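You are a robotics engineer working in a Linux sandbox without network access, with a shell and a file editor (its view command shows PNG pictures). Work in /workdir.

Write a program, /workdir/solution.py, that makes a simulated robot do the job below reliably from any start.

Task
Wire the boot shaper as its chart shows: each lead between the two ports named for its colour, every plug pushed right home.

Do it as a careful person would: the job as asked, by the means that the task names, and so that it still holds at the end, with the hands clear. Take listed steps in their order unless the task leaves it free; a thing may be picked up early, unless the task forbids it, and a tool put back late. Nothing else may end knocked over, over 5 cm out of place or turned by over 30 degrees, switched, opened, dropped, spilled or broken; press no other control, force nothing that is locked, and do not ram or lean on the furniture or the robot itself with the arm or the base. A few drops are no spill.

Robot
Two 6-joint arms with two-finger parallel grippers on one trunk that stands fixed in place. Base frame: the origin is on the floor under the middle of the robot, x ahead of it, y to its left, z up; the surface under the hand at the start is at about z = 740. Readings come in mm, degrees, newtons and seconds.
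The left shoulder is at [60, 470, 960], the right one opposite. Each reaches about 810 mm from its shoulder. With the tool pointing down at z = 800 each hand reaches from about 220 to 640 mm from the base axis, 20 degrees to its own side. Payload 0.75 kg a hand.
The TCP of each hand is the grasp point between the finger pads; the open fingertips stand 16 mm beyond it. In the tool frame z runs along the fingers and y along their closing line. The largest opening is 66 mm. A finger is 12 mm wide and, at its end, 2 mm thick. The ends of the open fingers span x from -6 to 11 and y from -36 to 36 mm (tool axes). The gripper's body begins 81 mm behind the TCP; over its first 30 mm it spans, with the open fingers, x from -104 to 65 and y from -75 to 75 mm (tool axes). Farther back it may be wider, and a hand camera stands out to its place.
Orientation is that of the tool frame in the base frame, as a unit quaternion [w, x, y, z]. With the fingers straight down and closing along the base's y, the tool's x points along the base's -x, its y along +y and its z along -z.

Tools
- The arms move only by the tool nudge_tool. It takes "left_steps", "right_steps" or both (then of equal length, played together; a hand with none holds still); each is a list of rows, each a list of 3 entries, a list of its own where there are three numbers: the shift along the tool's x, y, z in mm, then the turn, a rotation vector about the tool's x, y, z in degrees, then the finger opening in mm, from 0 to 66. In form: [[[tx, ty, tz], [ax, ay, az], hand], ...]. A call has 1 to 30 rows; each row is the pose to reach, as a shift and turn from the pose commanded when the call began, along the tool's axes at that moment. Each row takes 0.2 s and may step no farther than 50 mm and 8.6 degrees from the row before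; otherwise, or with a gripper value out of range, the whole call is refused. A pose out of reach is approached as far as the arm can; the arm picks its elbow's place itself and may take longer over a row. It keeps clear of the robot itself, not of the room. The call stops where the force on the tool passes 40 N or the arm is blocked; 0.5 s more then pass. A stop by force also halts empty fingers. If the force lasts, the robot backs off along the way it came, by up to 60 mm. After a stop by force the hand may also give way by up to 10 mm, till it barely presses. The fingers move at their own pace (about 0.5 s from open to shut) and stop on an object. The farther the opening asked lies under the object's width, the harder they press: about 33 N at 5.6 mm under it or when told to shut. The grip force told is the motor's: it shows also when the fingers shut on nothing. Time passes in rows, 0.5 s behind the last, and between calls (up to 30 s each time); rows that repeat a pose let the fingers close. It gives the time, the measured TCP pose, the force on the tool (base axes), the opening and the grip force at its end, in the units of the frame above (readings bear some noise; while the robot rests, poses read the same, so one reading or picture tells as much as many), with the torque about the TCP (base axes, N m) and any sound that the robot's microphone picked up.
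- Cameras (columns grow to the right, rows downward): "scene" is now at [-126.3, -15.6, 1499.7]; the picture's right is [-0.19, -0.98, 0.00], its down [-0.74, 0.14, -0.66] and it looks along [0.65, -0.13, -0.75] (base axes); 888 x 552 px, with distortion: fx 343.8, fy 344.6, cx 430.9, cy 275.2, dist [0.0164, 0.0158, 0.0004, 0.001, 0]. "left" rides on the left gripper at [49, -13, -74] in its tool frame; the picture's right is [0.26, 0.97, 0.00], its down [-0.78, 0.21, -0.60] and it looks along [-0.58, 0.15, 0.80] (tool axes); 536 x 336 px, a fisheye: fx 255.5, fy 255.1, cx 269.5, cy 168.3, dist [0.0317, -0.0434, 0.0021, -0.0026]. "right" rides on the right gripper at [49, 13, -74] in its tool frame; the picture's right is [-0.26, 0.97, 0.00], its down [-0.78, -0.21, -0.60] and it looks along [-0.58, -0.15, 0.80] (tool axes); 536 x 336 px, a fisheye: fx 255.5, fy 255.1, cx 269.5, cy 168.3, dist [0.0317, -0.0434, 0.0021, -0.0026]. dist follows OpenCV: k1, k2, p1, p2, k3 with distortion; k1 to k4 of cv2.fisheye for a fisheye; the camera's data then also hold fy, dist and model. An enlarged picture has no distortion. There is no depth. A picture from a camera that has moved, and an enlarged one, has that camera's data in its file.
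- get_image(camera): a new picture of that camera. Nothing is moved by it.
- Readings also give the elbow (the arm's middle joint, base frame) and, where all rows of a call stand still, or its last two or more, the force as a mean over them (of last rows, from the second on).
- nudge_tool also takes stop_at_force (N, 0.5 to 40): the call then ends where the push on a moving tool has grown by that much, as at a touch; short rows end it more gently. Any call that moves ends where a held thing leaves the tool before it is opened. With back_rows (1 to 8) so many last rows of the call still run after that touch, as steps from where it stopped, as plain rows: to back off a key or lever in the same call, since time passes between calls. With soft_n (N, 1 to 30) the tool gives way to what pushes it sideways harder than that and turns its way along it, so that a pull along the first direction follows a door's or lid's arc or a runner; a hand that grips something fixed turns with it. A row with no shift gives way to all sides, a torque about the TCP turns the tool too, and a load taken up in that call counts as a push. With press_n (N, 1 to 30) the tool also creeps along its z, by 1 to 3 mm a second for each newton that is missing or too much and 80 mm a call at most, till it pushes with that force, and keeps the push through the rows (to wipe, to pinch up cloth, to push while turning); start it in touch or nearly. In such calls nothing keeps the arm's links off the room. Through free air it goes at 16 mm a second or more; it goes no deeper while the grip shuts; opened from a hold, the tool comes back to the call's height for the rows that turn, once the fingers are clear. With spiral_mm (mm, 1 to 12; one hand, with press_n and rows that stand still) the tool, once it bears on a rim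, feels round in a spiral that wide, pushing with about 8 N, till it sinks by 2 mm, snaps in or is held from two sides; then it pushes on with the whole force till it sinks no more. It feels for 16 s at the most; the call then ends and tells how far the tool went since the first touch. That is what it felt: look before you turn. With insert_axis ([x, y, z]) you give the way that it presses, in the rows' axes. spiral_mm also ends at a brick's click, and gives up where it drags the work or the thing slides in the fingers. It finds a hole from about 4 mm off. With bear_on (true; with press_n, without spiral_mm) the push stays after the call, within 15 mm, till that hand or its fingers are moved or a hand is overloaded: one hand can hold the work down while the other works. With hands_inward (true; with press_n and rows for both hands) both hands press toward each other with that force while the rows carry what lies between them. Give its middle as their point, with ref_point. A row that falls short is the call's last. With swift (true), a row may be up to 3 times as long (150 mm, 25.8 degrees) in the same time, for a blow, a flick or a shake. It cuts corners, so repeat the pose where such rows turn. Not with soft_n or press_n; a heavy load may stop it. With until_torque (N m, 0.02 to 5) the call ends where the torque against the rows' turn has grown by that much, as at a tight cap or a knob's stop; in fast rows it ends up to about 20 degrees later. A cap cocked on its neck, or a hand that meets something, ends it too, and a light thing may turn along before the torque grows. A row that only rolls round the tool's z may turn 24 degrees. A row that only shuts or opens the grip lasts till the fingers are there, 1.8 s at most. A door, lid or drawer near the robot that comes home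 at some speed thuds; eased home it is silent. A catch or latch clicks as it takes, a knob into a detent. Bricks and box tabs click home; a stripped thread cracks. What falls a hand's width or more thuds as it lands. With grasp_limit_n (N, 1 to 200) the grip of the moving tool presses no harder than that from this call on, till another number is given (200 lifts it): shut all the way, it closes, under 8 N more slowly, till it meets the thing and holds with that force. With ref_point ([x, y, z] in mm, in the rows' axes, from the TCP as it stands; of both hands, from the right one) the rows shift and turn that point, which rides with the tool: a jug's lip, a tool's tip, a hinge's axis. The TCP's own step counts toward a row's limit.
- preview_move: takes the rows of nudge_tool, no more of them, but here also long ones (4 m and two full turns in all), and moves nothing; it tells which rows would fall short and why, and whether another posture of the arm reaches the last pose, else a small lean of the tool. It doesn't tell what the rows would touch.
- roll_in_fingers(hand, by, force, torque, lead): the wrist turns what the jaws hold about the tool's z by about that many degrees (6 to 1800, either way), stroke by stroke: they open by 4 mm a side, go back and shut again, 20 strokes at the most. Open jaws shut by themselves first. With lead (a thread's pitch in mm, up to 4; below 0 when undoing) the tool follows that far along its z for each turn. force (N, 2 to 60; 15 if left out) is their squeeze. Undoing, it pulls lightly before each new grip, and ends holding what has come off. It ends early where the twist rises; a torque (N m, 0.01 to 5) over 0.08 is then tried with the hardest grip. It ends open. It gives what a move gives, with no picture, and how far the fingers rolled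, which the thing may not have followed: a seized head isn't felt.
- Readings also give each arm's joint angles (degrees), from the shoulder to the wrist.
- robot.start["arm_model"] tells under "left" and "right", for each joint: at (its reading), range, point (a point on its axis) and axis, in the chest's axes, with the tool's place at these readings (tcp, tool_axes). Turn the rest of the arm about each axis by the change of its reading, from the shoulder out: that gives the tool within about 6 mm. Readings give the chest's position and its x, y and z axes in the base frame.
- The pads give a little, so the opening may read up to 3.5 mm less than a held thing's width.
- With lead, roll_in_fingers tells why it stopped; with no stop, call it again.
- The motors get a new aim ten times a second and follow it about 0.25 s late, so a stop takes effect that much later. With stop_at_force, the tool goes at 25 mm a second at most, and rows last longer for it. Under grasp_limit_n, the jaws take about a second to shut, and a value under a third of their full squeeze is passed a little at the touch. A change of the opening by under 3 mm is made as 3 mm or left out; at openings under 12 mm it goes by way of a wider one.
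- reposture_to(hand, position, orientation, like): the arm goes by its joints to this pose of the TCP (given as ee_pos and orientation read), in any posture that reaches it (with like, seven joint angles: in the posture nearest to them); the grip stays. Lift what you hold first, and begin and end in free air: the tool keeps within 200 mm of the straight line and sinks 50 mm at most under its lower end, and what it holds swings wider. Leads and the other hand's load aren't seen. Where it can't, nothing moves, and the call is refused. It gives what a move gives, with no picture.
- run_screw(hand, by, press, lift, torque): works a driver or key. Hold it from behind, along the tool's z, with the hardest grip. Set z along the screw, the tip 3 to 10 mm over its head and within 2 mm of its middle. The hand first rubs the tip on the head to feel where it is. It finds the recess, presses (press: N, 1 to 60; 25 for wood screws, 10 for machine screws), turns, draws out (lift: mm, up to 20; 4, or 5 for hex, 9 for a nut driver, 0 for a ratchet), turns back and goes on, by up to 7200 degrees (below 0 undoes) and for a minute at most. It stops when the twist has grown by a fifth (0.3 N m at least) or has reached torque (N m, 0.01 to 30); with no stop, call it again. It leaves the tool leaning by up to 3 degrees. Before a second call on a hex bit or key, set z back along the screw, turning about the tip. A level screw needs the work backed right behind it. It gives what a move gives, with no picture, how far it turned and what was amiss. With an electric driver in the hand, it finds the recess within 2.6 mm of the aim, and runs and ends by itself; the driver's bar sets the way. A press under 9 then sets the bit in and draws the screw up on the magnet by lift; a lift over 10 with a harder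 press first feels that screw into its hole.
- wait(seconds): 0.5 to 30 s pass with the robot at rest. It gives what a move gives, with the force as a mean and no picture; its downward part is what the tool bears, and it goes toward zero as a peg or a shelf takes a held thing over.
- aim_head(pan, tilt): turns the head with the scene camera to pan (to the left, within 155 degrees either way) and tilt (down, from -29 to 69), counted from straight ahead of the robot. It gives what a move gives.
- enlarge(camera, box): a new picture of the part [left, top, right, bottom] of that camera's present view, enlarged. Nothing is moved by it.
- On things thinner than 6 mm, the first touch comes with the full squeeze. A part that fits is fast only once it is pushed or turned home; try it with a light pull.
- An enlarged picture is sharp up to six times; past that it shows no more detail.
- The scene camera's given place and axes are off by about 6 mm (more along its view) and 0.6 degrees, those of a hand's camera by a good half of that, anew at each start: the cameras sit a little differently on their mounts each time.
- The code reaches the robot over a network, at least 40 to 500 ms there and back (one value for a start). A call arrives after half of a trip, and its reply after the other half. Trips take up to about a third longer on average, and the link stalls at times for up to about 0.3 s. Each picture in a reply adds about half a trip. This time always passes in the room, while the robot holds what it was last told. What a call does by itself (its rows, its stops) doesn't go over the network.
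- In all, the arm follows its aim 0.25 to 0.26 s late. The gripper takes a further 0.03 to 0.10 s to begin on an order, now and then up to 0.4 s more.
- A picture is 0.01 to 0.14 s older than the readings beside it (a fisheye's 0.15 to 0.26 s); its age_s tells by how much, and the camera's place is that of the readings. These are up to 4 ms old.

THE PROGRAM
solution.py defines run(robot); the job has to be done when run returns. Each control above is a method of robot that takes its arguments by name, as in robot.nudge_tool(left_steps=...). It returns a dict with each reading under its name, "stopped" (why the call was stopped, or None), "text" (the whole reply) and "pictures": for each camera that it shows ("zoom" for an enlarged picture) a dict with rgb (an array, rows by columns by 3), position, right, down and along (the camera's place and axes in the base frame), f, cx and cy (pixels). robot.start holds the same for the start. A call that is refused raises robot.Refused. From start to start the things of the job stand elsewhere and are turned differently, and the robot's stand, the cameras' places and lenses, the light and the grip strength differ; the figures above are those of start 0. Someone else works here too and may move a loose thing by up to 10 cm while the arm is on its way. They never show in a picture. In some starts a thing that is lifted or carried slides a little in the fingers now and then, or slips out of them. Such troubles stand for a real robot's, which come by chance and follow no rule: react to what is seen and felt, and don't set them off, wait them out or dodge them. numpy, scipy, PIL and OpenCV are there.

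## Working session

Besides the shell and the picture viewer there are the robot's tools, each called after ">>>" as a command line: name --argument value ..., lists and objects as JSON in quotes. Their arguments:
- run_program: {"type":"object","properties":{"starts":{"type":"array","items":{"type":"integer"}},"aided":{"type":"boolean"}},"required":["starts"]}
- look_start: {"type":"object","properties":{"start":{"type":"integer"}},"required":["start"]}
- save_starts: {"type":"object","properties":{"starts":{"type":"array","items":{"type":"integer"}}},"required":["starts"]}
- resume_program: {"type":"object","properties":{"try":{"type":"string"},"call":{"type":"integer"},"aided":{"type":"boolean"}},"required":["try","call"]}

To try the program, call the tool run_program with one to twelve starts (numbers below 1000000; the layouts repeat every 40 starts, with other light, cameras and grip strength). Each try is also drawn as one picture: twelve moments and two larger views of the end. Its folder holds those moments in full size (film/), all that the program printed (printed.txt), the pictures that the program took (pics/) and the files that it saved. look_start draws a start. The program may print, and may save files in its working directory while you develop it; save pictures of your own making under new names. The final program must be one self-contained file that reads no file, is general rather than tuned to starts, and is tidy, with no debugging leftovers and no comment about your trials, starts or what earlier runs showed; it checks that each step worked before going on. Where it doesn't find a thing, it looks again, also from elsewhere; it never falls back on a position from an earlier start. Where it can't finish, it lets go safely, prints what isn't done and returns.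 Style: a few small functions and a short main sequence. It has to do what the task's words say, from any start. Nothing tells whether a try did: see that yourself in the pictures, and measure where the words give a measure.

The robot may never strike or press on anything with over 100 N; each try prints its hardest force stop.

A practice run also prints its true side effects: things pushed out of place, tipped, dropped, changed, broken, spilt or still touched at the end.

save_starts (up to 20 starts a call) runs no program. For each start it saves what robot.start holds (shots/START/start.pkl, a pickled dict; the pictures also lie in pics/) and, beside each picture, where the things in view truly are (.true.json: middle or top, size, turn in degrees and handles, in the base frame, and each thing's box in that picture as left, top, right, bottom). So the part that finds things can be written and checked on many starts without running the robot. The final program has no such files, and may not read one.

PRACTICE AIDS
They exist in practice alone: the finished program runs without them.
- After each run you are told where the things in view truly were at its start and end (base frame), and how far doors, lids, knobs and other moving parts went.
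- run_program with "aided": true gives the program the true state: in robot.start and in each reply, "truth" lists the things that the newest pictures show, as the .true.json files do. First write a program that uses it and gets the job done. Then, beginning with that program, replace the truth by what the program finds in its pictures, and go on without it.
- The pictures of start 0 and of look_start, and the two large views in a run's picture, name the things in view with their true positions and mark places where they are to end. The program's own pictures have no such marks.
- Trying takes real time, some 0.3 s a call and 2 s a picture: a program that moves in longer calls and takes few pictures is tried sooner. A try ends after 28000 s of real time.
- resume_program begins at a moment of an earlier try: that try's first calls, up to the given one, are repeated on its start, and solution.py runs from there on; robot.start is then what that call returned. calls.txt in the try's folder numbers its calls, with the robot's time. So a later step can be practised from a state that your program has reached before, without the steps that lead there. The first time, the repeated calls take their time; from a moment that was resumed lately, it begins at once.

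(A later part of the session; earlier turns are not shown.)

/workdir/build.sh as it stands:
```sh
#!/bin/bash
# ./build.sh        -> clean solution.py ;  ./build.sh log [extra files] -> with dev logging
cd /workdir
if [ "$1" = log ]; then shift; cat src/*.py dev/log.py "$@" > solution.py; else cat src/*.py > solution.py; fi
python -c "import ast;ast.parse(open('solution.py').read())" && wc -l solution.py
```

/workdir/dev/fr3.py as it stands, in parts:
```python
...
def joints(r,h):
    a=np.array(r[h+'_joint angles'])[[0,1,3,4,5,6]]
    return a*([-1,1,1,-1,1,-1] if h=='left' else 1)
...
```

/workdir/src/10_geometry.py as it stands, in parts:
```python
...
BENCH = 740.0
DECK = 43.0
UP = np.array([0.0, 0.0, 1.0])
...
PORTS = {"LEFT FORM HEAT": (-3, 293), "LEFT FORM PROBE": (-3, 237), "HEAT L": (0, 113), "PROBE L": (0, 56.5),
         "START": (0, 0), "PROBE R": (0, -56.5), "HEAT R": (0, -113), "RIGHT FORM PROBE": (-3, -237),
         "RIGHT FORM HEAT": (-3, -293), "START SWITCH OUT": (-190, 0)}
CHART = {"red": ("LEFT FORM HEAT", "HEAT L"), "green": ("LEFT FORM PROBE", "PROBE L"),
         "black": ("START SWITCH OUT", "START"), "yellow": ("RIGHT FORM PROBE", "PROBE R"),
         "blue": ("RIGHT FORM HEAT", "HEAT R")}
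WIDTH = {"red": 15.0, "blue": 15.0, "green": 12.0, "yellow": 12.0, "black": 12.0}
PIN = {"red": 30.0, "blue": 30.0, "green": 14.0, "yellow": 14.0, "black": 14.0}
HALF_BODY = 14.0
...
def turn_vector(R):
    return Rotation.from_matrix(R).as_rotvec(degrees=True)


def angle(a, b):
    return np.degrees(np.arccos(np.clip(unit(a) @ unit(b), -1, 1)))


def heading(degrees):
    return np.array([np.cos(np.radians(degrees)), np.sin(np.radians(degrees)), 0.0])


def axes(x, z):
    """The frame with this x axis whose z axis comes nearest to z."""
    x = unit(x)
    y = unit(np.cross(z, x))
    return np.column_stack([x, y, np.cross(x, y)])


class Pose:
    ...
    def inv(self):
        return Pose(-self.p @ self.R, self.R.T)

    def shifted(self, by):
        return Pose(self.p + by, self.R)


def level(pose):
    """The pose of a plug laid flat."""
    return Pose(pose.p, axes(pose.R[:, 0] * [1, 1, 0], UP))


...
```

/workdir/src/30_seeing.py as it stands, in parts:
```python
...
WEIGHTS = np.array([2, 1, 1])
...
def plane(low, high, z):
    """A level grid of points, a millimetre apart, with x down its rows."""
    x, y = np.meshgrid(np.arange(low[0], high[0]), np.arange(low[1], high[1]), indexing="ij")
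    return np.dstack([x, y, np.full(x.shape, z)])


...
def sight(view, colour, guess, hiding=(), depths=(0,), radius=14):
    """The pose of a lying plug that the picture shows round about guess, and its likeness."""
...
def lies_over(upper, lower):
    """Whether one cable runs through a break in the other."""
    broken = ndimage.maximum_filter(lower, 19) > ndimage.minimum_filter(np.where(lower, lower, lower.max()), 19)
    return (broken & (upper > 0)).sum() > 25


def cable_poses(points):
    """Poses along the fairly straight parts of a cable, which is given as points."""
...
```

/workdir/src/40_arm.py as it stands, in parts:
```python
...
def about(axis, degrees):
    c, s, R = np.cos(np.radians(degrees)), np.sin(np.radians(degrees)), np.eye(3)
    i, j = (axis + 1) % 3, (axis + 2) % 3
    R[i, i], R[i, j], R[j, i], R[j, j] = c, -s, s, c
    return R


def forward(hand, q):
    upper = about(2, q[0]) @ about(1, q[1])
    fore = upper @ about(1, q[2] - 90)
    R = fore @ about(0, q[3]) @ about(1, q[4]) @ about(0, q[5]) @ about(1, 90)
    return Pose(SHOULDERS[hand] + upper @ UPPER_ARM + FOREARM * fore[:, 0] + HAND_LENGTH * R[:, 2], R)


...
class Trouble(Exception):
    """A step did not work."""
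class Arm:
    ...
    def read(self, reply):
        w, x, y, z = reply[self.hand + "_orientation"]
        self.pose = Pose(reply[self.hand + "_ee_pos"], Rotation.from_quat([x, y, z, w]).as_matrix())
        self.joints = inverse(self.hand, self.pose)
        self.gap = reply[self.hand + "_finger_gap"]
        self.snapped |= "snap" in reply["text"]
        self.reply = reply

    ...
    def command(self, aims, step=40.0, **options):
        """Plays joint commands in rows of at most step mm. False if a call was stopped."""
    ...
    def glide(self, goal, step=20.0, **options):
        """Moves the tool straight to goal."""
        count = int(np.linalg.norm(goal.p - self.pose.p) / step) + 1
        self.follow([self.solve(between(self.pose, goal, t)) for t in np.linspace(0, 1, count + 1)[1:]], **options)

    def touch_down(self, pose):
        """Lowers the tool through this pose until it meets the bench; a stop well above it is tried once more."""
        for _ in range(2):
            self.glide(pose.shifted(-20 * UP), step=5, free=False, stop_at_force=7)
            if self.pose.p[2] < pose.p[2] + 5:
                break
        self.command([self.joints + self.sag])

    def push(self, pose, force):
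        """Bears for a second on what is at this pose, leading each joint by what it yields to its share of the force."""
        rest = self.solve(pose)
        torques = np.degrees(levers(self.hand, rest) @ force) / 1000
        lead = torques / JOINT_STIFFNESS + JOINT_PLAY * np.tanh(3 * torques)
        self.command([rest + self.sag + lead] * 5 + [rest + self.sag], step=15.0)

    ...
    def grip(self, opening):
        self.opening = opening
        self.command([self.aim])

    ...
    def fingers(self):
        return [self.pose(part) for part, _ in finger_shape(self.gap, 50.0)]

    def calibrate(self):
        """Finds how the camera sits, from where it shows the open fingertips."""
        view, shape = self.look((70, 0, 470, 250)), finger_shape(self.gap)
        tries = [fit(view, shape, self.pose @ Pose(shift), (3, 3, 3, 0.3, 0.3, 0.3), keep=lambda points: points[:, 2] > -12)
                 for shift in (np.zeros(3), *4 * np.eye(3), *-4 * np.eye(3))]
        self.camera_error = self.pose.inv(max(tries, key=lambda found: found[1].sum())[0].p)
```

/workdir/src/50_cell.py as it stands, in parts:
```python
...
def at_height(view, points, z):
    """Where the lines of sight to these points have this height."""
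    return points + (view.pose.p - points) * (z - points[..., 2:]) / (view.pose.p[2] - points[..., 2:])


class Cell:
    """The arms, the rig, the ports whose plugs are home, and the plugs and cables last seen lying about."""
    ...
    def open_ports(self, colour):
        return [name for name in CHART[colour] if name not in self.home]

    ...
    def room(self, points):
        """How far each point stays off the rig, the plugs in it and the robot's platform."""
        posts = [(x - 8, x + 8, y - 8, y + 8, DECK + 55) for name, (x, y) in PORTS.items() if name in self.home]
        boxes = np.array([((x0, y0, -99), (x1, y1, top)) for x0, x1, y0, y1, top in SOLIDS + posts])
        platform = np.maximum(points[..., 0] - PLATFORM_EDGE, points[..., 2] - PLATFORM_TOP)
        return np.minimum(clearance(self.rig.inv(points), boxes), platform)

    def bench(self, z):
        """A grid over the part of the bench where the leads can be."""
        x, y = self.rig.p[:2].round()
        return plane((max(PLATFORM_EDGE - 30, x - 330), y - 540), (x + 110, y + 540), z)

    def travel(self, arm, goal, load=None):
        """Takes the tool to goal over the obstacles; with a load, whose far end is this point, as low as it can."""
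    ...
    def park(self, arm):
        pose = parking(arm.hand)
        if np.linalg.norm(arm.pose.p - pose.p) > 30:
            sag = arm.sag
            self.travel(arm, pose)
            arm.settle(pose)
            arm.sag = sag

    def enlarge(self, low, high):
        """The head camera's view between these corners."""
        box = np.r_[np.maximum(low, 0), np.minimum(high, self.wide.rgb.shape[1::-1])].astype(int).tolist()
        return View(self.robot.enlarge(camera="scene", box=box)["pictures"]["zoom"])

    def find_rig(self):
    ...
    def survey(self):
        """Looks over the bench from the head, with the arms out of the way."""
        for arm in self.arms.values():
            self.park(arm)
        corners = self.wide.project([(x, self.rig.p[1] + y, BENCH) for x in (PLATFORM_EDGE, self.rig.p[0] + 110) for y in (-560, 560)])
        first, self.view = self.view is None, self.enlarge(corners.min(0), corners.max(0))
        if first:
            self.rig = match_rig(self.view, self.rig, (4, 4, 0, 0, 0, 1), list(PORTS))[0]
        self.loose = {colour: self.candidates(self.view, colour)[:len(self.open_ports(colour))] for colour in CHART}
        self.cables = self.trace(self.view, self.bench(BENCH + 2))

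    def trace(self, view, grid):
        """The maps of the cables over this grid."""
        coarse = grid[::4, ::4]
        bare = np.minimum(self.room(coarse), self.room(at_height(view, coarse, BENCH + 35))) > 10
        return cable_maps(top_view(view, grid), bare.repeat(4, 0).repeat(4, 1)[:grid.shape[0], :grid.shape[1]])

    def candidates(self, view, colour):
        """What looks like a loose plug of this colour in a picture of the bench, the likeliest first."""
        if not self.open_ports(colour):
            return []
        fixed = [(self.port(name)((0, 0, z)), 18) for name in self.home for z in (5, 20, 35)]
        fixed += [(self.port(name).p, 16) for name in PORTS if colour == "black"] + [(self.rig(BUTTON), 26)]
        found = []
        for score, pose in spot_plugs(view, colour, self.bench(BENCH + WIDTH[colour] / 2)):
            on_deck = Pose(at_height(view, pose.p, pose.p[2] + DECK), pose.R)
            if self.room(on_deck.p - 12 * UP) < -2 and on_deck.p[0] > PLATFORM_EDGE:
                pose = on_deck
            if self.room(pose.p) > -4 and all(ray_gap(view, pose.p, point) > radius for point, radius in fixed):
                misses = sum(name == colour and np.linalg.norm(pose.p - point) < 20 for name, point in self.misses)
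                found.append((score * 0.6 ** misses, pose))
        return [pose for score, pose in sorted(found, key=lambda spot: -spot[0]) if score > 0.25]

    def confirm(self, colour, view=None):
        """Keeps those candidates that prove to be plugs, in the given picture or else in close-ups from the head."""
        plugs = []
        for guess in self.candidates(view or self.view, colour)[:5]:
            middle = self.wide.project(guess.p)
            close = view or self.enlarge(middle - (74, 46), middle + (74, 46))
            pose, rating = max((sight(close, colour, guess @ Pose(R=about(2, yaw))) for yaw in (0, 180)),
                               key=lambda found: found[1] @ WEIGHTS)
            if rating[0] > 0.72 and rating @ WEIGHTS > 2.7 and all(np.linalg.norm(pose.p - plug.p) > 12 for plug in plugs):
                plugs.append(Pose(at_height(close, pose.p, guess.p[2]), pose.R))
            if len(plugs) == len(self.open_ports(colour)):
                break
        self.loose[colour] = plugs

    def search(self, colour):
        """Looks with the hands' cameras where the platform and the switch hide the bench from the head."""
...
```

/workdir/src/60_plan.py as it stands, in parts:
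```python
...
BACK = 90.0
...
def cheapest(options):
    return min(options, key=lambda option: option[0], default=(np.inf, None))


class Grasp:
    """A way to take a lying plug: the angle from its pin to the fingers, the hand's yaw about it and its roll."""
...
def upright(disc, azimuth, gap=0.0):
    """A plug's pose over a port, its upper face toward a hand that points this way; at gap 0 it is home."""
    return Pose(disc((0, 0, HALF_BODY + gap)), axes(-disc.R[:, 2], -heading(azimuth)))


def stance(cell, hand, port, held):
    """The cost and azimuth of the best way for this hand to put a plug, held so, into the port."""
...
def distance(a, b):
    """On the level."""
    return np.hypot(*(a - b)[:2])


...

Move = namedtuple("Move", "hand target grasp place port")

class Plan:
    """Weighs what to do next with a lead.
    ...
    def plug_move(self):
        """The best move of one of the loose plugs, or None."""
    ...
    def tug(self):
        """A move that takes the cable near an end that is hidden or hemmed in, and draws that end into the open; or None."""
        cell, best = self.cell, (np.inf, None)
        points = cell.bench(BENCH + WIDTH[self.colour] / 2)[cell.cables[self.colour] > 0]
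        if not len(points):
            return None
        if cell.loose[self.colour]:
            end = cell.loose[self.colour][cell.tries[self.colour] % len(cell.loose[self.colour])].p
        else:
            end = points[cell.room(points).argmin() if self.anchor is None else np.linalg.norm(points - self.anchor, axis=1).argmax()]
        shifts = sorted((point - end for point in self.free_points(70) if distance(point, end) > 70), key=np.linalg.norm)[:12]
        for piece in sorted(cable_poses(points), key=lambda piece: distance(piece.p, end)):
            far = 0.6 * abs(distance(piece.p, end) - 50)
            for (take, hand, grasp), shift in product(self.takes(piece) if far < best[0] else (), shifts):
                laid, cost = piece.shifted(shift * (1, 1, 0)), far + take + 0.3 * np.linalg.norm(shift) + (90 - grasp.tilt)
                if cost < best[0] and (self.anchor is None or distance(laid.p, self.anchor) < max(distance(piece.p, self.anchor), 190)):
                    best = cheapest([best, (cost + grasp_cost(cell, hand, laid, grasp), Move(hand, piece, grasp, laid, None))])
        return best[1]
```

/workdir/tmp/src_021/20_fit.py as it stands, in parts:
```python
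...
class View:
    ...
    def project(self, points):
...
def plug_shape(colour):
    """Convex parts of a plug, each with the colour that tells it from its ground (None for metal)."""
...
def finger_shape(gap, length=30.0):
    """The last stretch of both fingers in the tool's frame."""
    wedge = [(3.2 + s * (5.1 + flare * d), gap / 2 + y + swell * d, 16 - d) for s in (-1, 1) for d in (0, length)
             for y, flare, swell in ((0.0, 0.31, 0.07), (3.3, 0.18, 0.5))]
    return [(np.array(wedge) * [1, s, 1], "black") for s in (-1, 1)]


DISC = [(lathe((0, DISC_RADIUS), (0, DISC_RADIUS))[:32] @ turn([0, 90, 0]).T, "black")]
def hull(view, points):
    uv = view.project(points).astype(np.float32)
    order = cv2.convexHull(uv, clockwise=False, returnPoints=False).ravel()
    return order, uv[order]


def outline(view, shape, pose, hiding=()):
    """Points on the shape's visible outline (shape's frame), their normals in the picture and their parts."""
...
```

View /workdir/tmp/a.png

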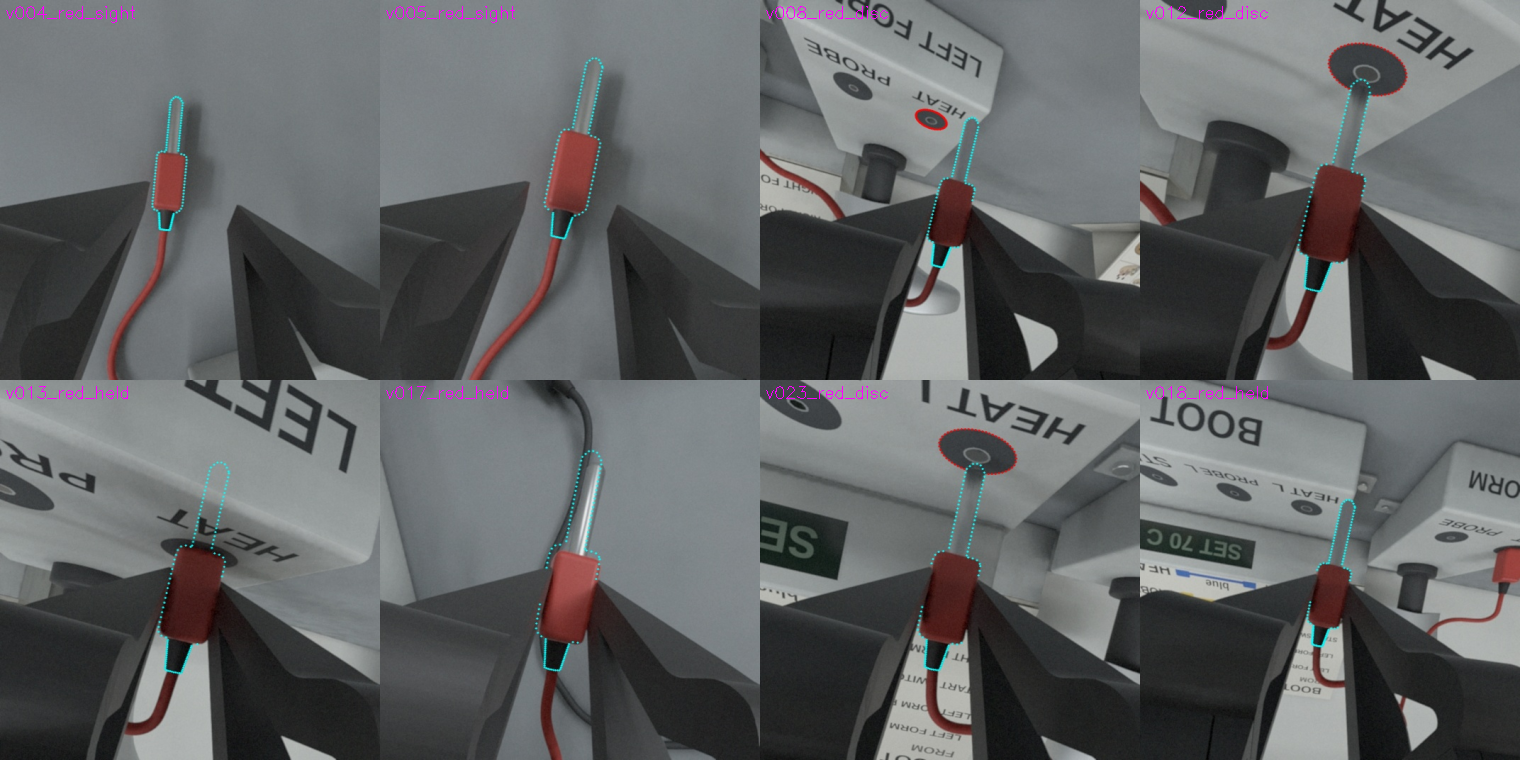

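```bash
cd /workdir && cat > src/70_act.py <<'EOF'


# ---------------------------------------------------------------- handling a plug

PUSHES = [(20, 0, 0), (25, 0, 0), (29, 0, 0), (32, 0, 0), (32, 5, 0), (32, -5, 0), (32, 0, 5), (32, 0, -5)]
GIVE = 0.15  # mm to a newton that the arm bends without its readings showing it


def find_plug(arm, colour, guess):
    """The lying plug as the hand's camera shows it round about guess, or None."""
    pose, rating = sight(arm.look(), colour, guess, arm.fingers(), depths=(-8, 0, 8), radius=45)
    return level(pose) if rating @ WEIGHTS > 2.2 and angle(pose.R[:, 0], guess.R[:, 0]) < 30 else None


def find_cable(cell, arm, colour, guess):
    """The piece of cable nearest to guess that the hand's camera shows, or None."""
    view, grid = arm.look(), plane(guess.p[:2] - 70, guess.p[:2] + 70, guess.p[2])
    pieces = [Pose(piece.p, axes(piece.R[:, 0] * np.sign(piece.R[:, 0] @ guess.R[:, 0]), UP))
              for piece in cable_poses(grid[cell.trace(view, grid, arm.fingers())[colour] > 0])]
    return cheapest((distance(piece.p, guess.p) + angle(piece.R[:, 0], guess.R[:, 0]) / 2, piece) for piece in pieces
                    if angle(piece.R[:, 0], guess.R[:, 0]) < 35)[1]


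def is_square(arm, colour):
    """Whether the fingers hold a plug by its flat sides."""
    return abs(arm.gap - (WIDTH[colour] - 1)) < 1.8


def pick(cell, arm, move):
    """Closes in on the move's target under the hand's camera and takes it."""
    grasp, seen, colour = move.grasp, move.target, move.grasp.colour
    arm.opening = grasp.opening
    cell.travel(arm, seen @ grasp.tool @ Pose((0, 0, -BACK)))
    for back in (25, 0):
        seen = find_cable(cell, arm, colour, seen) if move.by_cable else find_plug(arm, colour, seen)
        if seen is None or distance(seen.p, move.target.p) > 50:
            cell.misses.append((colour, move.target))
            raise Trouble("it is not where it was seen")
        arm.glide((seen @ grasp.tool @ Pose((0, 0, -back))).shifted(10 * UP), step=15)
    arm.touch_down(seen @ grasp.tool)
    arm.grip(0)
    least, most = (0.8, 6) if move.by_cable else (WIDTH[colour] - 3, 1.35 * WIDTH[colour] + 1)
    if not least < arm.gap < most:
        raise Trouble(f"the fingers closed to {arm.gap} mm")


def lift(arm):
    arm.glide((arm.pose @ Pose((0, 0, -20))).shifted(25 * UP))


def set_down(cell, arm, tool):
    """Carries what the hand holds to this tool pose on the bench."""
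    cell.travel(arm, tool.shifted(45 * UP), load=np.array([0, 0, 45]))
    arm.glide(tool.shifted(18 * UP))
    arm.touch_down(tool)


def regrasp(arm, colour, held):
    """Keeps the lying plug between the loosened fingers, swings the hand to the grasp for a port and takes it anew."""
    plug, grasp = level(arm.pose @ held), Grasp(colour)
    arm.grip(arm.gap + 4.5)
    arm.glide((plug @ grasp.tool).shifted(-2 * UP), step=5, free=False)
    plug = find_plug(arm, colour, arm.pose @ grasp.held())
    if plug is None:
        raise Trouble("the plug got away between the fingers")
    arm.glide((plug @ grasp.tool).shifted(3 * UP), step=5, free=False)
    arm.touch_down(plug @ grasp.tool)
    arm.grip(0)


def let_go(arm, colour):
    """Opens the fingers and draws them off along their length."""
    arm.grip(max(arm.gap, WIDTH[colour] + 13))
    arm.glide(arm.pose @ Pose((0, 0, -55)), step=12, free=False)


def find_port(cell, view, port):
    """The port's disc in the hand's picture, told from its neighbours by the pattern of the free ports."""
    names = [port] + [name for name in PORTS if name != port and name not in cell.home]
    matches = [match_rig(view, cell.rig.shifted((0, y, 0)), (15, 12, 10, 2, 2, 3), names) for y in (-28, 0, 28)]
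    discs = [(rig @ Pose((*PORTS[port], DECK)), np.tanh(2 * contrasts).sum()) for rig, contrasts in matches]
    return max(discs, key=lambda found: found[1] - (distance(found[0].p, cell.port(port).p) / 70) ** 2)[0]


class Insertion:
    """A plug in the fingers and the port that it goes into, both as the hand's camera last showed them."""

    def __init__(self, cell, arm, colour, port):
        self.cell, self.arm, self.colour, self.port, self.pin = cell, arm, colour, port, PIN[colour]
        self.held, self.disc, self.azimuth = Grasp(colour).held(), cell.port(port), None

    def tool(self, gap):
        """The tool's pose that holds the plug upright over its hole, this far from home."""
        return upright(self.disc, self.azimuth, gap) @ self.held.inv

    def offset(self, x):
        """Where this point of the plug's axis is, from the middle of the disc."""
        return self.disc.inv(self.arm.pose(self.held((x, 0, 0))))

    def gap(self):
        return self.offset(HALF_BODY)[2]

    def see_plug(self, view, spread):
        if self.arm.gap < WIDTH[self.colour] - 3:
            raise Trouble("the plug slipped out of the fingers")
        guess, shown = self.arm.pose @ self.held, self.gap() + HALF_BODY - 1 if self.azimuth is not None else np.inf
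        pose, _ = fit(view, plug_shape(self.colour), guess, (spread, 0.7, spread, 1, 2 * spread, 1), self.arm.fingers(),
                      keep=lambda points: points[:, 0] < shown)
        self.held = self.arm.pose.inv @ pose

    def look(self, spread=1.2, box=(150, 0, 390, 260)):
        view = self.arm.look(box)
        self.see_plug(view, spread)
        hiding = self.arm.fingers() + [(self.arm.pose @ self.held)(part) for part, _ in plug_shape(self.colour)]
        self.disc, shares = fit(view, DISC, self.disc, (spread + 2, spread + 2, spread + 2, 2.5, 2.5, 0.1), hiding)
        if shares[0] < 0.4 and self.gap() > self.pin:
            raise Trouble("the port is not to be seen")

    def approach(self):
        """Carries the plug to just over its port."""
        arm, cell = self.arm, self.cell
        self.see_plug(arm.look(), 3)
        self.azimuth = stance(cell, arm.hand, self.port, self.held)[1]
        if self.azimuth is None:
            raise Trouble("the plug lies askew in the fingers")
        cell.travel(arm, self.tool(0) @ Pose((0, 25, -110)), load=self.held((HALF_BODY + self.pin, 0, 0)))
        self.disc = find_port(cell, arm.look(None), self.port)
        self.look(2.5, (110, 0, 430, 260))
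        arm.glide(self.tool(self.pin + 14).shifted(-10 * heading(self.azimuth)))
        self.look(1.5)

    def align(self, ahead):
        """Brings the pin's tip just over the hole, or this far beyond it."""
        shift = ahead * heading(self.azimuth)
        for _ in range(4):
            self.arm.glide(self.tool(self.pin + 3).shifted(shift), step=5, free=False)
            self.look()
            if np.linalg.norm((self.offset(HALF_BODY + self.pin) - shift @ self.disc.R)[:2]) < 1.3:
                break
        return shift

    def enter(self):
        """Puts the pin into the hole, trying a little nearer and farther where it lands on the rim."""
        for ahead in (0, 0, 1.2, -1.2, 2.2, -2.2):
            shift = self.align(ahead)
            tool = self.tool(self.pin - 8).shifted(shift)
            self.arm.glide(tool, step=2, free=False)
            self.arm.push(tool, -6 * UP)
            self.look(2)
            if self.gap() < self.pin - 5:
                return True
        return False

    def seat(self):
        """Pushes the plug down its hole, harder and harder and at last with a wiggle, until it snaps home."""
        self.arm.push(self.tool(self.pin / 3), -10 * self.disc.R[:, 2])
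        for force, *sway in PUSHES:
            self.look(2)
            if self.arm.snapped:
                break
            self.arm.push(self.tool(self.gap() - GIVE * force), np.r_[sway, 0] - force * self.disc.R[:, 2])
        return self.arm.snapped

    def run(self):
        self.arm.snapped = False
        self.approach()
        try:
            if not (self.enter() and self.seat()):
                raise Trouble(f"the plug did not go home in {self.port}")
        finally:
            if self.arm.snapped:
                self.cell.home.add(self.port)
                self.arm.command([self.arm.joints + self.arm.sag])
                let_go(self.arm, self.colour)
            else:
                self.arm.glide(self.tool(self.pin + 20), step=5, free=False)
EOF
cat > src/90_main.py <<'EOF'


# ---------------------------------------------------------------- the job

MOST_MOVES = 50


def next_lead(cell):
    """The lead to work on: one that is half done, else one that no other lies over; one that gives trouble waits."""
    todo = [colour for colour in CHART if cell.open_ports(colour)]

    def rank(colour):
        covering = sum(lies_over(cell.cables[other], cell.cables[colour]) for other in todo if other != colour)
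        return cell.tries[colour] // 7, len(cell.open_ports(colour)), covering

    return min(todo, key=rank)


def choose_move(cell, colour):
    """The next move for this lead, from the head's pictures or else from the hands'."""
    cell.confirm(colour)
    move = Plan(cell, colour).plug_move()
    if move is None and not cell.loose[colour] and cell.tries[colour] % 2:
        cell.search(colour)
        move = Plan(cell, colour).plug_move()
    return move or Plan(cell, colour).tug()


def carry_out(cell, arm, move):
    colour = move.grasp.colour
    held = move.grasp.tool.inv if move.by_cable else move.grasp.held()
    pick(cell, arm, move)
    if move.place:
        lift(arm)
        set_down(cell, arm, move.place @ held.inv)
    if not move.port:
        return let_go(arm, colour)
    if move.place or not is_square(arm, colour):
        regrasp(arm, colour, held)
    if not is_square(arm, colour):
        raise Trouble("the plug does not lie flat in the fingers")
    lift(arm)
    Insertion(cell, arm, colour, move.port).run()


def recover(cell, arm, move):
    """Lays down what the hand still holds in the air, and clears the hand."""
    try:
        if arm.opening == 0 and arm.gap > 0.8 and arm.pose.p[2] > move.target.p[2] + 30:
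            set_down(cell, arm, move.place @ Grasp(move.grasp.colour).tool if move.place else move.target @ move.grasp.tool)
    finally:
        let_go(arm, move.grasp.colour)


def advance(cell):
    """Looks over the bench and takes one lead a step on."""
    cell.survey()
    colour = next_lead(cell)
    cell.tries[colour] += 1
    move = choose_move(cell, colour)
    if move is None:
        raise Trouble(f"no way to take the {colour} lead")
    try:
        carry_out(cell, cell.arms[move.hand], move)
    except (Trouble, cell.robot.Refused):
        cell.failures.append(move.target @ move.grasp.tool)
        recover(cell, cell.arms[move.hand], move)
        raise


def attempt(step, cell):
    """Runs a step and tells whether it worked."""
    try:
        step(cell)
    except (Trouble, cell.robot.Refused) as trouble:
        print(f"A step failed: {trouble}")
        return False
    return True


def run(robot):
    cell = Cell(robot)
    if any(attempt(Cell.prepare, cell) for _ in range(2)):
        for _ in range(MOST_MOVES):
            if len(cell.home) < len(PORTS):
                attempt(advance, cell)
    attempt(Cell.clear, cell)
    for colour in CHART:
        for port in cell.open_ports(colour):
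            print(f"Not done: the {colour} lead is not home in {port}.")
EOF
python - <<'EOF'
import re
def sub(f,a,b):
    s=open(f).read(); assert s.count(a)==1,(f,a,s.count(a)); open(f,'w').write(s.replace(a,b))
sub('src/10_geometry.py','''CHART = {"red": ("LEFT FORM HEAT", "HEAT L"), "green": ("LEFT FORM PROBE", "PROBE L"),
         "black": ("START SWITCH OUT", "START"), "yellow": ("RIGHT FORM PROBE", "PROBE R"),
         "blue": ("RIGHT FORM HEAT", "HEAT R")}''','''CHART = {"red": ("LEFT FORM HEAT", "HEAT L"), "blue": ("RIGHT FORM HEAT", "HEAT R"),
         "yellow": ("RIGHT FORM PROBE", "PROBE R"), "green": ("LEFT FORM PROBE", "PROBE L"),
         "black": ("START SWITCH OUT", "START")}''')
sub('src/40_arm.py','''        count = int(np.linalg.norm(goal.p - self.pose.p) / step) + 1
''','''        count = int(max(np.linalg.norm(goal.p - self.pose.p) / step, np.linalg.norm(turn_vector(self.pose.R.T @ goal.R)) / 5)) + 1
''')
sub('src/60_plan.py','Move = namedtuple("Move", "hand target grasp place port")','Move = namedtuple("Move", "hand target grasp place port by_cable", defaults=[False])')
sub('src/60_plan.py','Move(hand, piece, grasp, laid, None))','Move(hand, piece, grasp, laid, None, True))')
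sub('src/50_cell.py','''    def enlarge(self, low, high):''','''    def clear(self):
        for arm in self.arms.values():
            self.park(arm)

    def prepare(self):
        self.clear()
        for arm in self.arms.values():
            arm.calibrate()
        self.find_rig()

    def enlarge(self, low, high):''')
sub('src/50_cell.py','''        for arm in self.arms.values():
            self.park(arm)
        corners''','''        self.clear()
        corners''')
sub('src/50_cell.py','''    def trace(self, view, grid):
        """The maps of the cables over this grid."""
        coarse = grid[::4, ::4]
        bare = np.minimum(self.room(coarse), self.room(at_height(view, coarse, BENCH + 35))) > 10
''','''    def trace(self, view, grid, hiding=()):
        """The maps of the cables over this grid."""
        coarse = grid[::4, ::4]
        bare = np.minimum(self.room(coarse), self.room(at_height(view, coarse, BENCH + 35))) > 10
        for part in hiding:
            corners = hull(view, part)[1]
            bare &= [[cv2.pointPolygonTest(corners, uv, True) < -20 for uv in row] for row in view.project(coarse).tolist()]
''')
sub('src/50_cell.py','''                misses = sum(name == colour and np.linalg.norm(pose.p - point) < 20 for name, point in self.misses)
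                found.append((score * 0.6 ** misses, pose))
''','''                found.append((score * 0.7 ** self.missed(colour, pose, 180), pose))
''')
sub('src/50_cell.py','''    def candidates(self, view, colour):''','''    def missed(self, colour, pose, within):
        """How often a hand has failed to see a plug here that points this way, give or take so many degrees."""
        return sum(name == colour and np.linalg.norm(pose.p - other.p) < 15 and angle(pose.R[:, 0], other.R[:, 0]) <= within
                   for name, other in self.misses)

    def candidates(self, view, colour):''')
sub('src/50_cell.py','''            pose, rating = max((sight(close, colour, guess @ Pose(R=about(2, yaw))) for yaw in (0, 180)),
                               key=lambda found: found[1] @ WEIGHTS)
            if rating[0] > 0.72 and rating @ WEIGHTS > 2.7 and all(np.linalg.norm(pose.p - plug.p) > 12 for plug in plugs):
''','''            sightings = [sight(close, colour, guess @ Pose(R=about(2, yaw))) for yaw in (0, 180)]
            score, pose = max(((rating @ WEIGHTS * (rating[0] > 0.72) - 0.4 * self.missed(colour, pose, 45), pose)
                               for pose, rating in sightings), key=lambda found: found[0])
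            if score > 2.7 and all(np.linalg.norm(pose.p - plug.p) > 12 for plug in plugs):
''')
EOF
cat > dev/log.py <<'EOF'


# ================= dev logging (monkeypatches; not part of the final program)
import pickle, time as _time, traceback
np.set_printoptions(precision=1,suppress=True,linewidth=250)
_L=open('log.txt','w',buffering=1); _S={'n':0,'t':0,'truth':None,'fits':[],'col':'red','real':_time.time()}
def log(*a): print(f"{_S['t']:6.1f}",*a,file=_L)
def _f(p):
    if p is None: return 'None'
    return f"({p.p[0]:.0f},{p.p[1]:.0f},{p.p[2]:.0f} y{np.degrees(np.arctan2(p.R[1,0],p.R[0,0])):.0f} p{np.degrees(np.arcsin(p.R[2,0])):.0f})"
def _tr(col):
    return ' '.join(f"{np.array(x['centre']).astype(int).tolist()}t{x.get('tilt')}" for x in (_S['truth'] or []) if x['name']==col+' plug')
class _Spy:
    def __init__(s,r): s._r=r
    def __getattr__(s,k):
        v=getattr(s._r,k)
        if k in('start','Refused') or not callable(v): return v
        def call(**kw):
            r=v(**kw); _S['t']=r.get('t',_S['t'])
            if r.get('pictures') and 'truth' in r: _S['truth']=r['truth']
            ex=[l for l in r['text'].split('\n') if not l.startswith(('t:','left_','right_','chest','head','left joints','right joints','stops so far'))]
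            if ex and (k not in('enlarge','get_image') or 'heard' in r['text']): log('     !',' | '.join(ex).replace('; the commanded pose now lies on the row\'s line, as far along as the tool got','').replace('the force on the tool','F').replace('; the commanded pose is now the measured one','').replace('(the readings are from after the stop)','').replace('F changed by as much as was asked','touch')[:260])
            return r
        return call
def _save(view,tag,items,marks=()):
    _S['n']+=1; name=f"v{_S['n']:03d}_{_S['col']}_{tag}"
    im=(255*(view.rgb[...,::-1]/255)**.7).astype(np.uint8).copy()
    for shape,pose,hid,col in items:
        for q in view.project(pose(outline(view,shape,pose,hid)[0]))[::2]: cv2.circle(im,(int(q[0]*16),int(q[1]*16)),14,col,-1,cv2.LINE_AA,4)
    for p,col in marks:
        q=view.project(p)
        if np.abs(q).max()<5000: cv2.drawMarker(im,(int(q[0]),int(q[1])),col,cv2.MARKER_CROSS,7)
    cv2.imwrite(name+'.jpg',im)
    d=dict(view.__dict__); d['pose']=(view.pose.p,view.pose.R); d['rgb']=cv2.imencode('.png',view.rgb.astype(np.uint8))[1]
    pickle.dump((d,[(g.p,g.R,sp,h,r.p,r.R,sh) for _,g,sp,h,r,sh in _S['fits']],_S.pop('extra',None)),open(name+'.vw','wb'))
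    _S['fits'].clear()
    return name[:4]
_fit=fit
def fit(view,shape,guess,spread,hiding=(),**k):
    r=_fit(view,shape,guess,spread,hiding,**k); _S['view']=view; _S['fits'].append((shape,guess,spread,hiding,r[0],r[1])); return r
def _wrap(owner,name,after=None,before=None,always=False):
    f=owner[name] if isinstance(owner,dict) else getattr(owner,name)
    def g(*a,**k):
        if before: before(*a,**k)
        try: r=f(*a,**k)
        except Exception:
            if always: after(None,*a,**k)
            raise
        if after: after(r,*a,**k)
        return r
    if isinstance(owner,dict): owner[name]=g
    else: setattr(owner,name,g)
_G=globals(); _clear=lambda *a,**k:_S['fits'].clear()
_wrap(Arm,'look',lambda r,*a,**k:_S.__setitem__('view',r))
def _a_sight(r,view,colour,guess,hiding=(),depths=(0,),radius=14):
    p,s=r
    if len(depths)>1:
        _S['extra']=(guess.p,guess.R,hiding)
        log('   sight',_save(view,'sight',[(plug_shape(colour),p,hiding,(255,255,0) if s@WEIGHTS>2.2 else (0,0,255))]),_f(p),'d',p.p-guess.p,np.round(s*100).astype(int))
    else: _S.setdefault('conf',[]).append(f"{_f(p)}{s@WEIGHTS:.1f}/{s[0]:.2f}")
_wrap(_G,'sight',_a_sight,_clear)
def _a_cable(r,cell,arm,colour,guess):
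    _S['extra']=(guess.p,guess.R,arm.fingers())
    log('   cable',_save(_S['view'],'cable',[],[(guess.p,(0,0,255))]+([(r((x,0,0)),(255,255,0)) for x in (-8,0,8)] if r else [])),_f(r),'guess',_f(guess))
_wrap(_G,'find_cable',_a_cable)
def _heldtxt(I):
    d=Grasp(I.colour).held().inv@I.held; return f"{d.p} {turn_vector(d.R).round().astype(int)} {np.round(_S['hf'][5]*100).astype(int)}"
def _a_seeplug(r,I,view,spread):
    _S['hf']=sh,g,sp,h,p,s=_S['fits'][-1]; _S['held']=(sh,p,h,(255,255,0))
    if spread==3: log('   held',_save(view,'held',[_S['held']]),_heldtxt(I),'gap',I.arm.gap)
_wrap(Insertion,'see_plug',_a_seeplug)
def _a_look(r,I,*a,**k):
    if not _S['fits'] or _S['fits'][-1][0] is not DISC: return
    sh,g,sp,h,p,s=_S['fits'][-1]; P=I.arm.pose@I.held
    log('   look',_save(_S['view'],'disc',[(sh,p,h,(0,0,255)),_S['held']]),'held',_heldtxt(I),'disc d',p.p-g.p,int(s[0]*100),'tip',I.offset(14+I.pin)[:2],'gap %.1f'%I.gap(),'lean',(-(p.inv@P).R[:2,0]*57.3).round().astype(int),'tz',[int(x['centre'][2]) for x in (_S['truth'] or []) if x['name']==I.colour+' plug' and np.hypot(*(np.array(x['centre'])-p.p)[:2])<60])
_wrap(Insertion,'look',_a_look,_clear,True)
_wrap(Arm,'push',lambda r,arm,pose,force:log('    push',np.round(force).astype(int),'err',arm.pose.p-pose.p,'F',arm.reply[arm.hand+'_contact_force'],'g',arm.gap))
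_wrap(Insertion,'enter',lambda r,I:log('  ENTERED',r,'az',I.azimuth,'q',I.arm.joints.astype(int)))
_wrap(Insertion,'run',lambda r,I:log('INSERTED',I.port,I.port in I.cell.home,'true',_tr(I.colour)))
_mr=match_rig
def match_rig(*a,**k):
    r=_mr(*a,**k); _S.setdefault('rigs',[]).append(r); return r
def _a_port(r,cell,view,port):
    ms=[(rig((*PORTS[port],DECK))-cell.port(port).p,np.tanh(2*c).sum()) for rig,c in _S['rigs'][-3:]]
    _S['extra']=(cell.rig.p,cell.rig.R,port,set(cell.home))
    log('   port',_save(view,'port',[],[(r((*(np.array(PORTS[n])-PORTS[port]),0)),(0,0,255) if n==port else (255,255,0)) for n in PORTS]),port,'off',r.p-cell.port(port).p,' '.join(f"{o[1]:.0f}:{s:.2f}" for o,s in ms))
_wrap(_G,'find_port',_a_port)
_wrap(Arm,'calibrate',lambda r,a:log('calib',a.hand,a.camera_error,np.round(max(f[5].sum() for f in _S['fits']),2),_save(_S['view'],'cal',[(finger_shape(a.gap),a.pose@Pose(a.camera_error),(),(255,255,0))])),_clear)
def _a_follow(r,a,route,*x,**k):
    g=forward(a.hand,route[-1]); e=a.pose.p-g.p
    if np.linalg.norm(e)>(6 if len(route)<8 else 14) and 'stop_at_force' not in k: log('     move',len(route),a.pose.p,'err',e,'rot',turn_vector(a.pose.R@g.R.T),'sag',a.sag,'' if k.get('free',True) else 'touch')
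_wrap(Arm,'follow',_a_follow)
_wrap(Arm,'touch_down',lambda r,a,p:log('    down',a.pose.p,'err',a.pose.p-p.p))
_wrap(Arm,'grip',lambda r,a,o:log('     grip',round(o),'->',a.gap,a.pose.p))
def _a_lead(r,c): _S['col']=r
_wrap(_G,'next_lead',_a_lead)
def _a_confirm(r,c,colour,view=None):
    n=_save(view or c.view,'scene',[(plug_shape(k),p,(),(255,0,255) if k!=colour else (255,255,0)) for k in c.loose for p in c.loose[k]])
    log('SURVEY' if view is None else 'SEARCH',n,colour,' '.join(_f(p) for p in c.loose[colour]),'| true',_tr(colour))
    log('   conf',' '.join(_S.pop('conf',[])))
_wrap(Cell,'confirm',_a_confirm)
def _a_best(r,c,colour):
    if r: log('PLAN',r.hand,'CABLE'*r.by_cable,_f(r.target),f"t{r.grasp.tilt}/{r.grasp.turned} c{r.grasp.cost:.0f} ->",_f(r.place) if r.place else '',r.port or '')
_wrap(_G,'choose_move',_a_best)
_wrap(_G,'regrasp',None,lambda *a:log('  REGRASP'))
_wrap(_G,'recover',None,lambda *a:log('  RECOVER',repr(__import__('sys').exc_info()[1])[:150]))
_adv=advance
def advance(cell):
    try:
        cell.clear()
        pickle.dump((cell.home,cell.tries,(cell.rig.p,cell.rig.R),{h:(a.sag,a.camera_error,a.opening) for h,a in cell.arms.items()}),open(f"state_{_S['t']:.1f}.pkl",'wb'))
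        _adv(cell)
    except Exception as e:
        log('TROUBLE',repr(e)[:200])
        if not isinstance(e,Trouble):
            log(traceback.format_exc())
            if not isinstance(e,cell.robot.Refused): raise
        raise Trouble('')
def print(*a,file=None,_p=print,**k):
    if file or not a[0].startswith('A step'): _p(*a,file=file,**k)
_run=run
def run(robot):
    try: _run(_Spy(robot))
    except Exception: log('CRASH',traceback.format_exc()); print('CRASH',traceback.format_exc()[-600:])
    log('END real',int(_time.time()-_S['real']))
EOF
cat > dev/sum.py <<'EOF'
import sys,re
V='-v' in sys.argv
for d in [a for a in sys.argv[1:] if a!='-v']:
    rows=[]; cur=None; end=''
    for l in open(d+'/log.txt'):
        l=l.strip(); m=re.match(r'([\d.]+)\s+(\S+) ?(.*)',l)
        if not m: continue
        t,k,r=m.groups()
        if k=='SURVEY':
            p=r.split(); cur=dict(s=f"{float(t):.0f} {p[0]} {p[1][:3]}",bad=False,push=0,enter=0,kind='?',ent=False); rows.append(cur)
        elif cur is None: continue
        elif k=='SEARCH': cur['s']+=' search'; cur['bad']=True
        elif k=='PLAN':
            cur['s']+=' '+re.sub(r',7[4-9]\d | p-?0',lambda m:' ' if m.group(0)[0]==',' else '',re.sub(' +',' ',r)).replace('left','L').replace('right','R').replace(' FORM','F')
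            goal=r.split('->')[1]; cur['kind']='T' if 'CABLE' in r else 'P' if '(' in goal and re.search('[A-Z]{4}',goal) else 'R' if '(' in goal else 'D'
        elif k=='push': cur['push' if cur['ent'] else 'enter']+=1
        elif k=='ENTERED': cur['ent']=True
        elif k=='INSERTED': cur['s']+=f" OK e{cur['enter']} p{cur['push']}"
        elif k=='TROUBLE': cur['s']+=f" e{cur['enter']} p{cur['push']}"*(cur['enter']>0)+' !! '+r[9:-2][:60]; cur['bad']=True
        elif k=='!' and 'passed its limit' in r: cur['s']+=' [40N]'
        elif k=='!' and 'thud' in r: cur['s']+=' [thud]'; cur['bad']=True
        elif k in('END','CRASH'): end+=l
    ok=sum(' OK' in r['s'] for r in rows)
    print('==',d,f'{ok}/10',' '.join(r['kind']+(f"{r['enter']}{r['push']}" if r['enter'] else '')+'!'*r['bad']+'*'*('[40N]' in r['s']) for r in rows),'|',end)
    for r in rows:
        if V or r['bad']: print('  ',r['s'])
EOF
./build.sh log
```

```text
1389 solution.py
```

```bash
cd /workdir && echo "MOST_MOVES=4" > dev/few.py && ./build.sh log dev/few.py
```

```text
1390 solution.py
```

>>> run_program --starts '[7]' --aided true

```text
start 7: the program ran to its end; ended at 342 s after 179 calls; force stops 1, the hardest at 40 N; side effects: none; picture: runs/022_start7/film.png
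truly, at the start (base frame, mm): red lead middle [508.0, 384.0, 750.0]; red plug middle [562.0, 528.0, 747.0], turned -125.0 degrees; red plug middle [456.0, 252.0, 747.0], turned -117.0 degrees; green lead middle [402.0, -144.0, 744.0]; green plug middle [373.0, 1.0, 746.0], turned -166.0 degrees; green plug middle [339.0, -277.0, 746.0], turned 179.0 degrees; black lead middle [436.0, 282.0, 743.0]; black plug middle [330.0, 386.0, 746.0], turned 12.0 degrees; black plug middle [451.0, 134.0, 746.0], turned -142.0 degrees; yellow lead middle [382.0, -217.0, 743.0]; yellow plug middle [304.0, -92.0, 746.0], turned 171.0 degrees; yellow plug middle [369.0, -364.0, 746.0], turned -164.0 degrees; blue lead middle [522.0, -74.0, 743.0]; blue plug middle [511.0, 86.0, 747.0], turned -93.0 degrees; blue plug middle [525.0, -210.0, 747.0], turned -106.0 degrees
truly, at the end (base frame, mm): red lead middle [588.0, 299.0, 868.0]; red plug middle [579.0, 390.0, 789.0], turned 6.0 degrees; red plug middle [582.0, 212.0, 789.0], turned -179.0 degrees; green lead middle [403.0, -142.0, 744.0]; green plug middle [373.0, 4.0, 746.0], turned -176.0 degrees; green plug middle [339.0, -277.0, 746.0], turned 178.0 degrees; black lead middle [437.0, 282.0, 743.0]; black plug middle [330.0, 386.0, 746.0], turned 17.0 degrees; black plug middle [451.0, 134.0, 746.0], turned -145.0 degrees; yellow lead middle [382.0, -217.0, 743.0]; yellow plug middle [304.0, -92.0, 746.0], turned 139.0 degrees; yellow plug middle [369.0, -364.0, 746.0], turned -168.0 degrees; blue lead middle [502.0, -129.0, 815.0]; blue plug middle [419.0, -42.0, 749.0], turned -175.0 degrees; blue plug middle [579.0, -190.0, 789.0], turned 179.0 degrees; spares box lid flap middle [472.0, -577.0, 741.0], turned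 to 0.0 degrees (shut 90.0, open 0.0)
truly, parts that move: spares box lid flap turns from 90 (shut) to 0 (open) degrees: 0 at the start, 0 to 0 on the way, 0 at the end
Not done: the blue lead is not home in HEAT R.
Not done: the yellow lead is not home in RIGHT FORM PROBE.
Not done: the yellow lead is not home in PROBE R.
Not done: the green lead is not home in LEFT FORM PROBE.
Not done: the green lead is not home in PROBE L.
Not done: the black lead is not home in START SWITCH OUT.
Not done: the black lead is not home in START.
```

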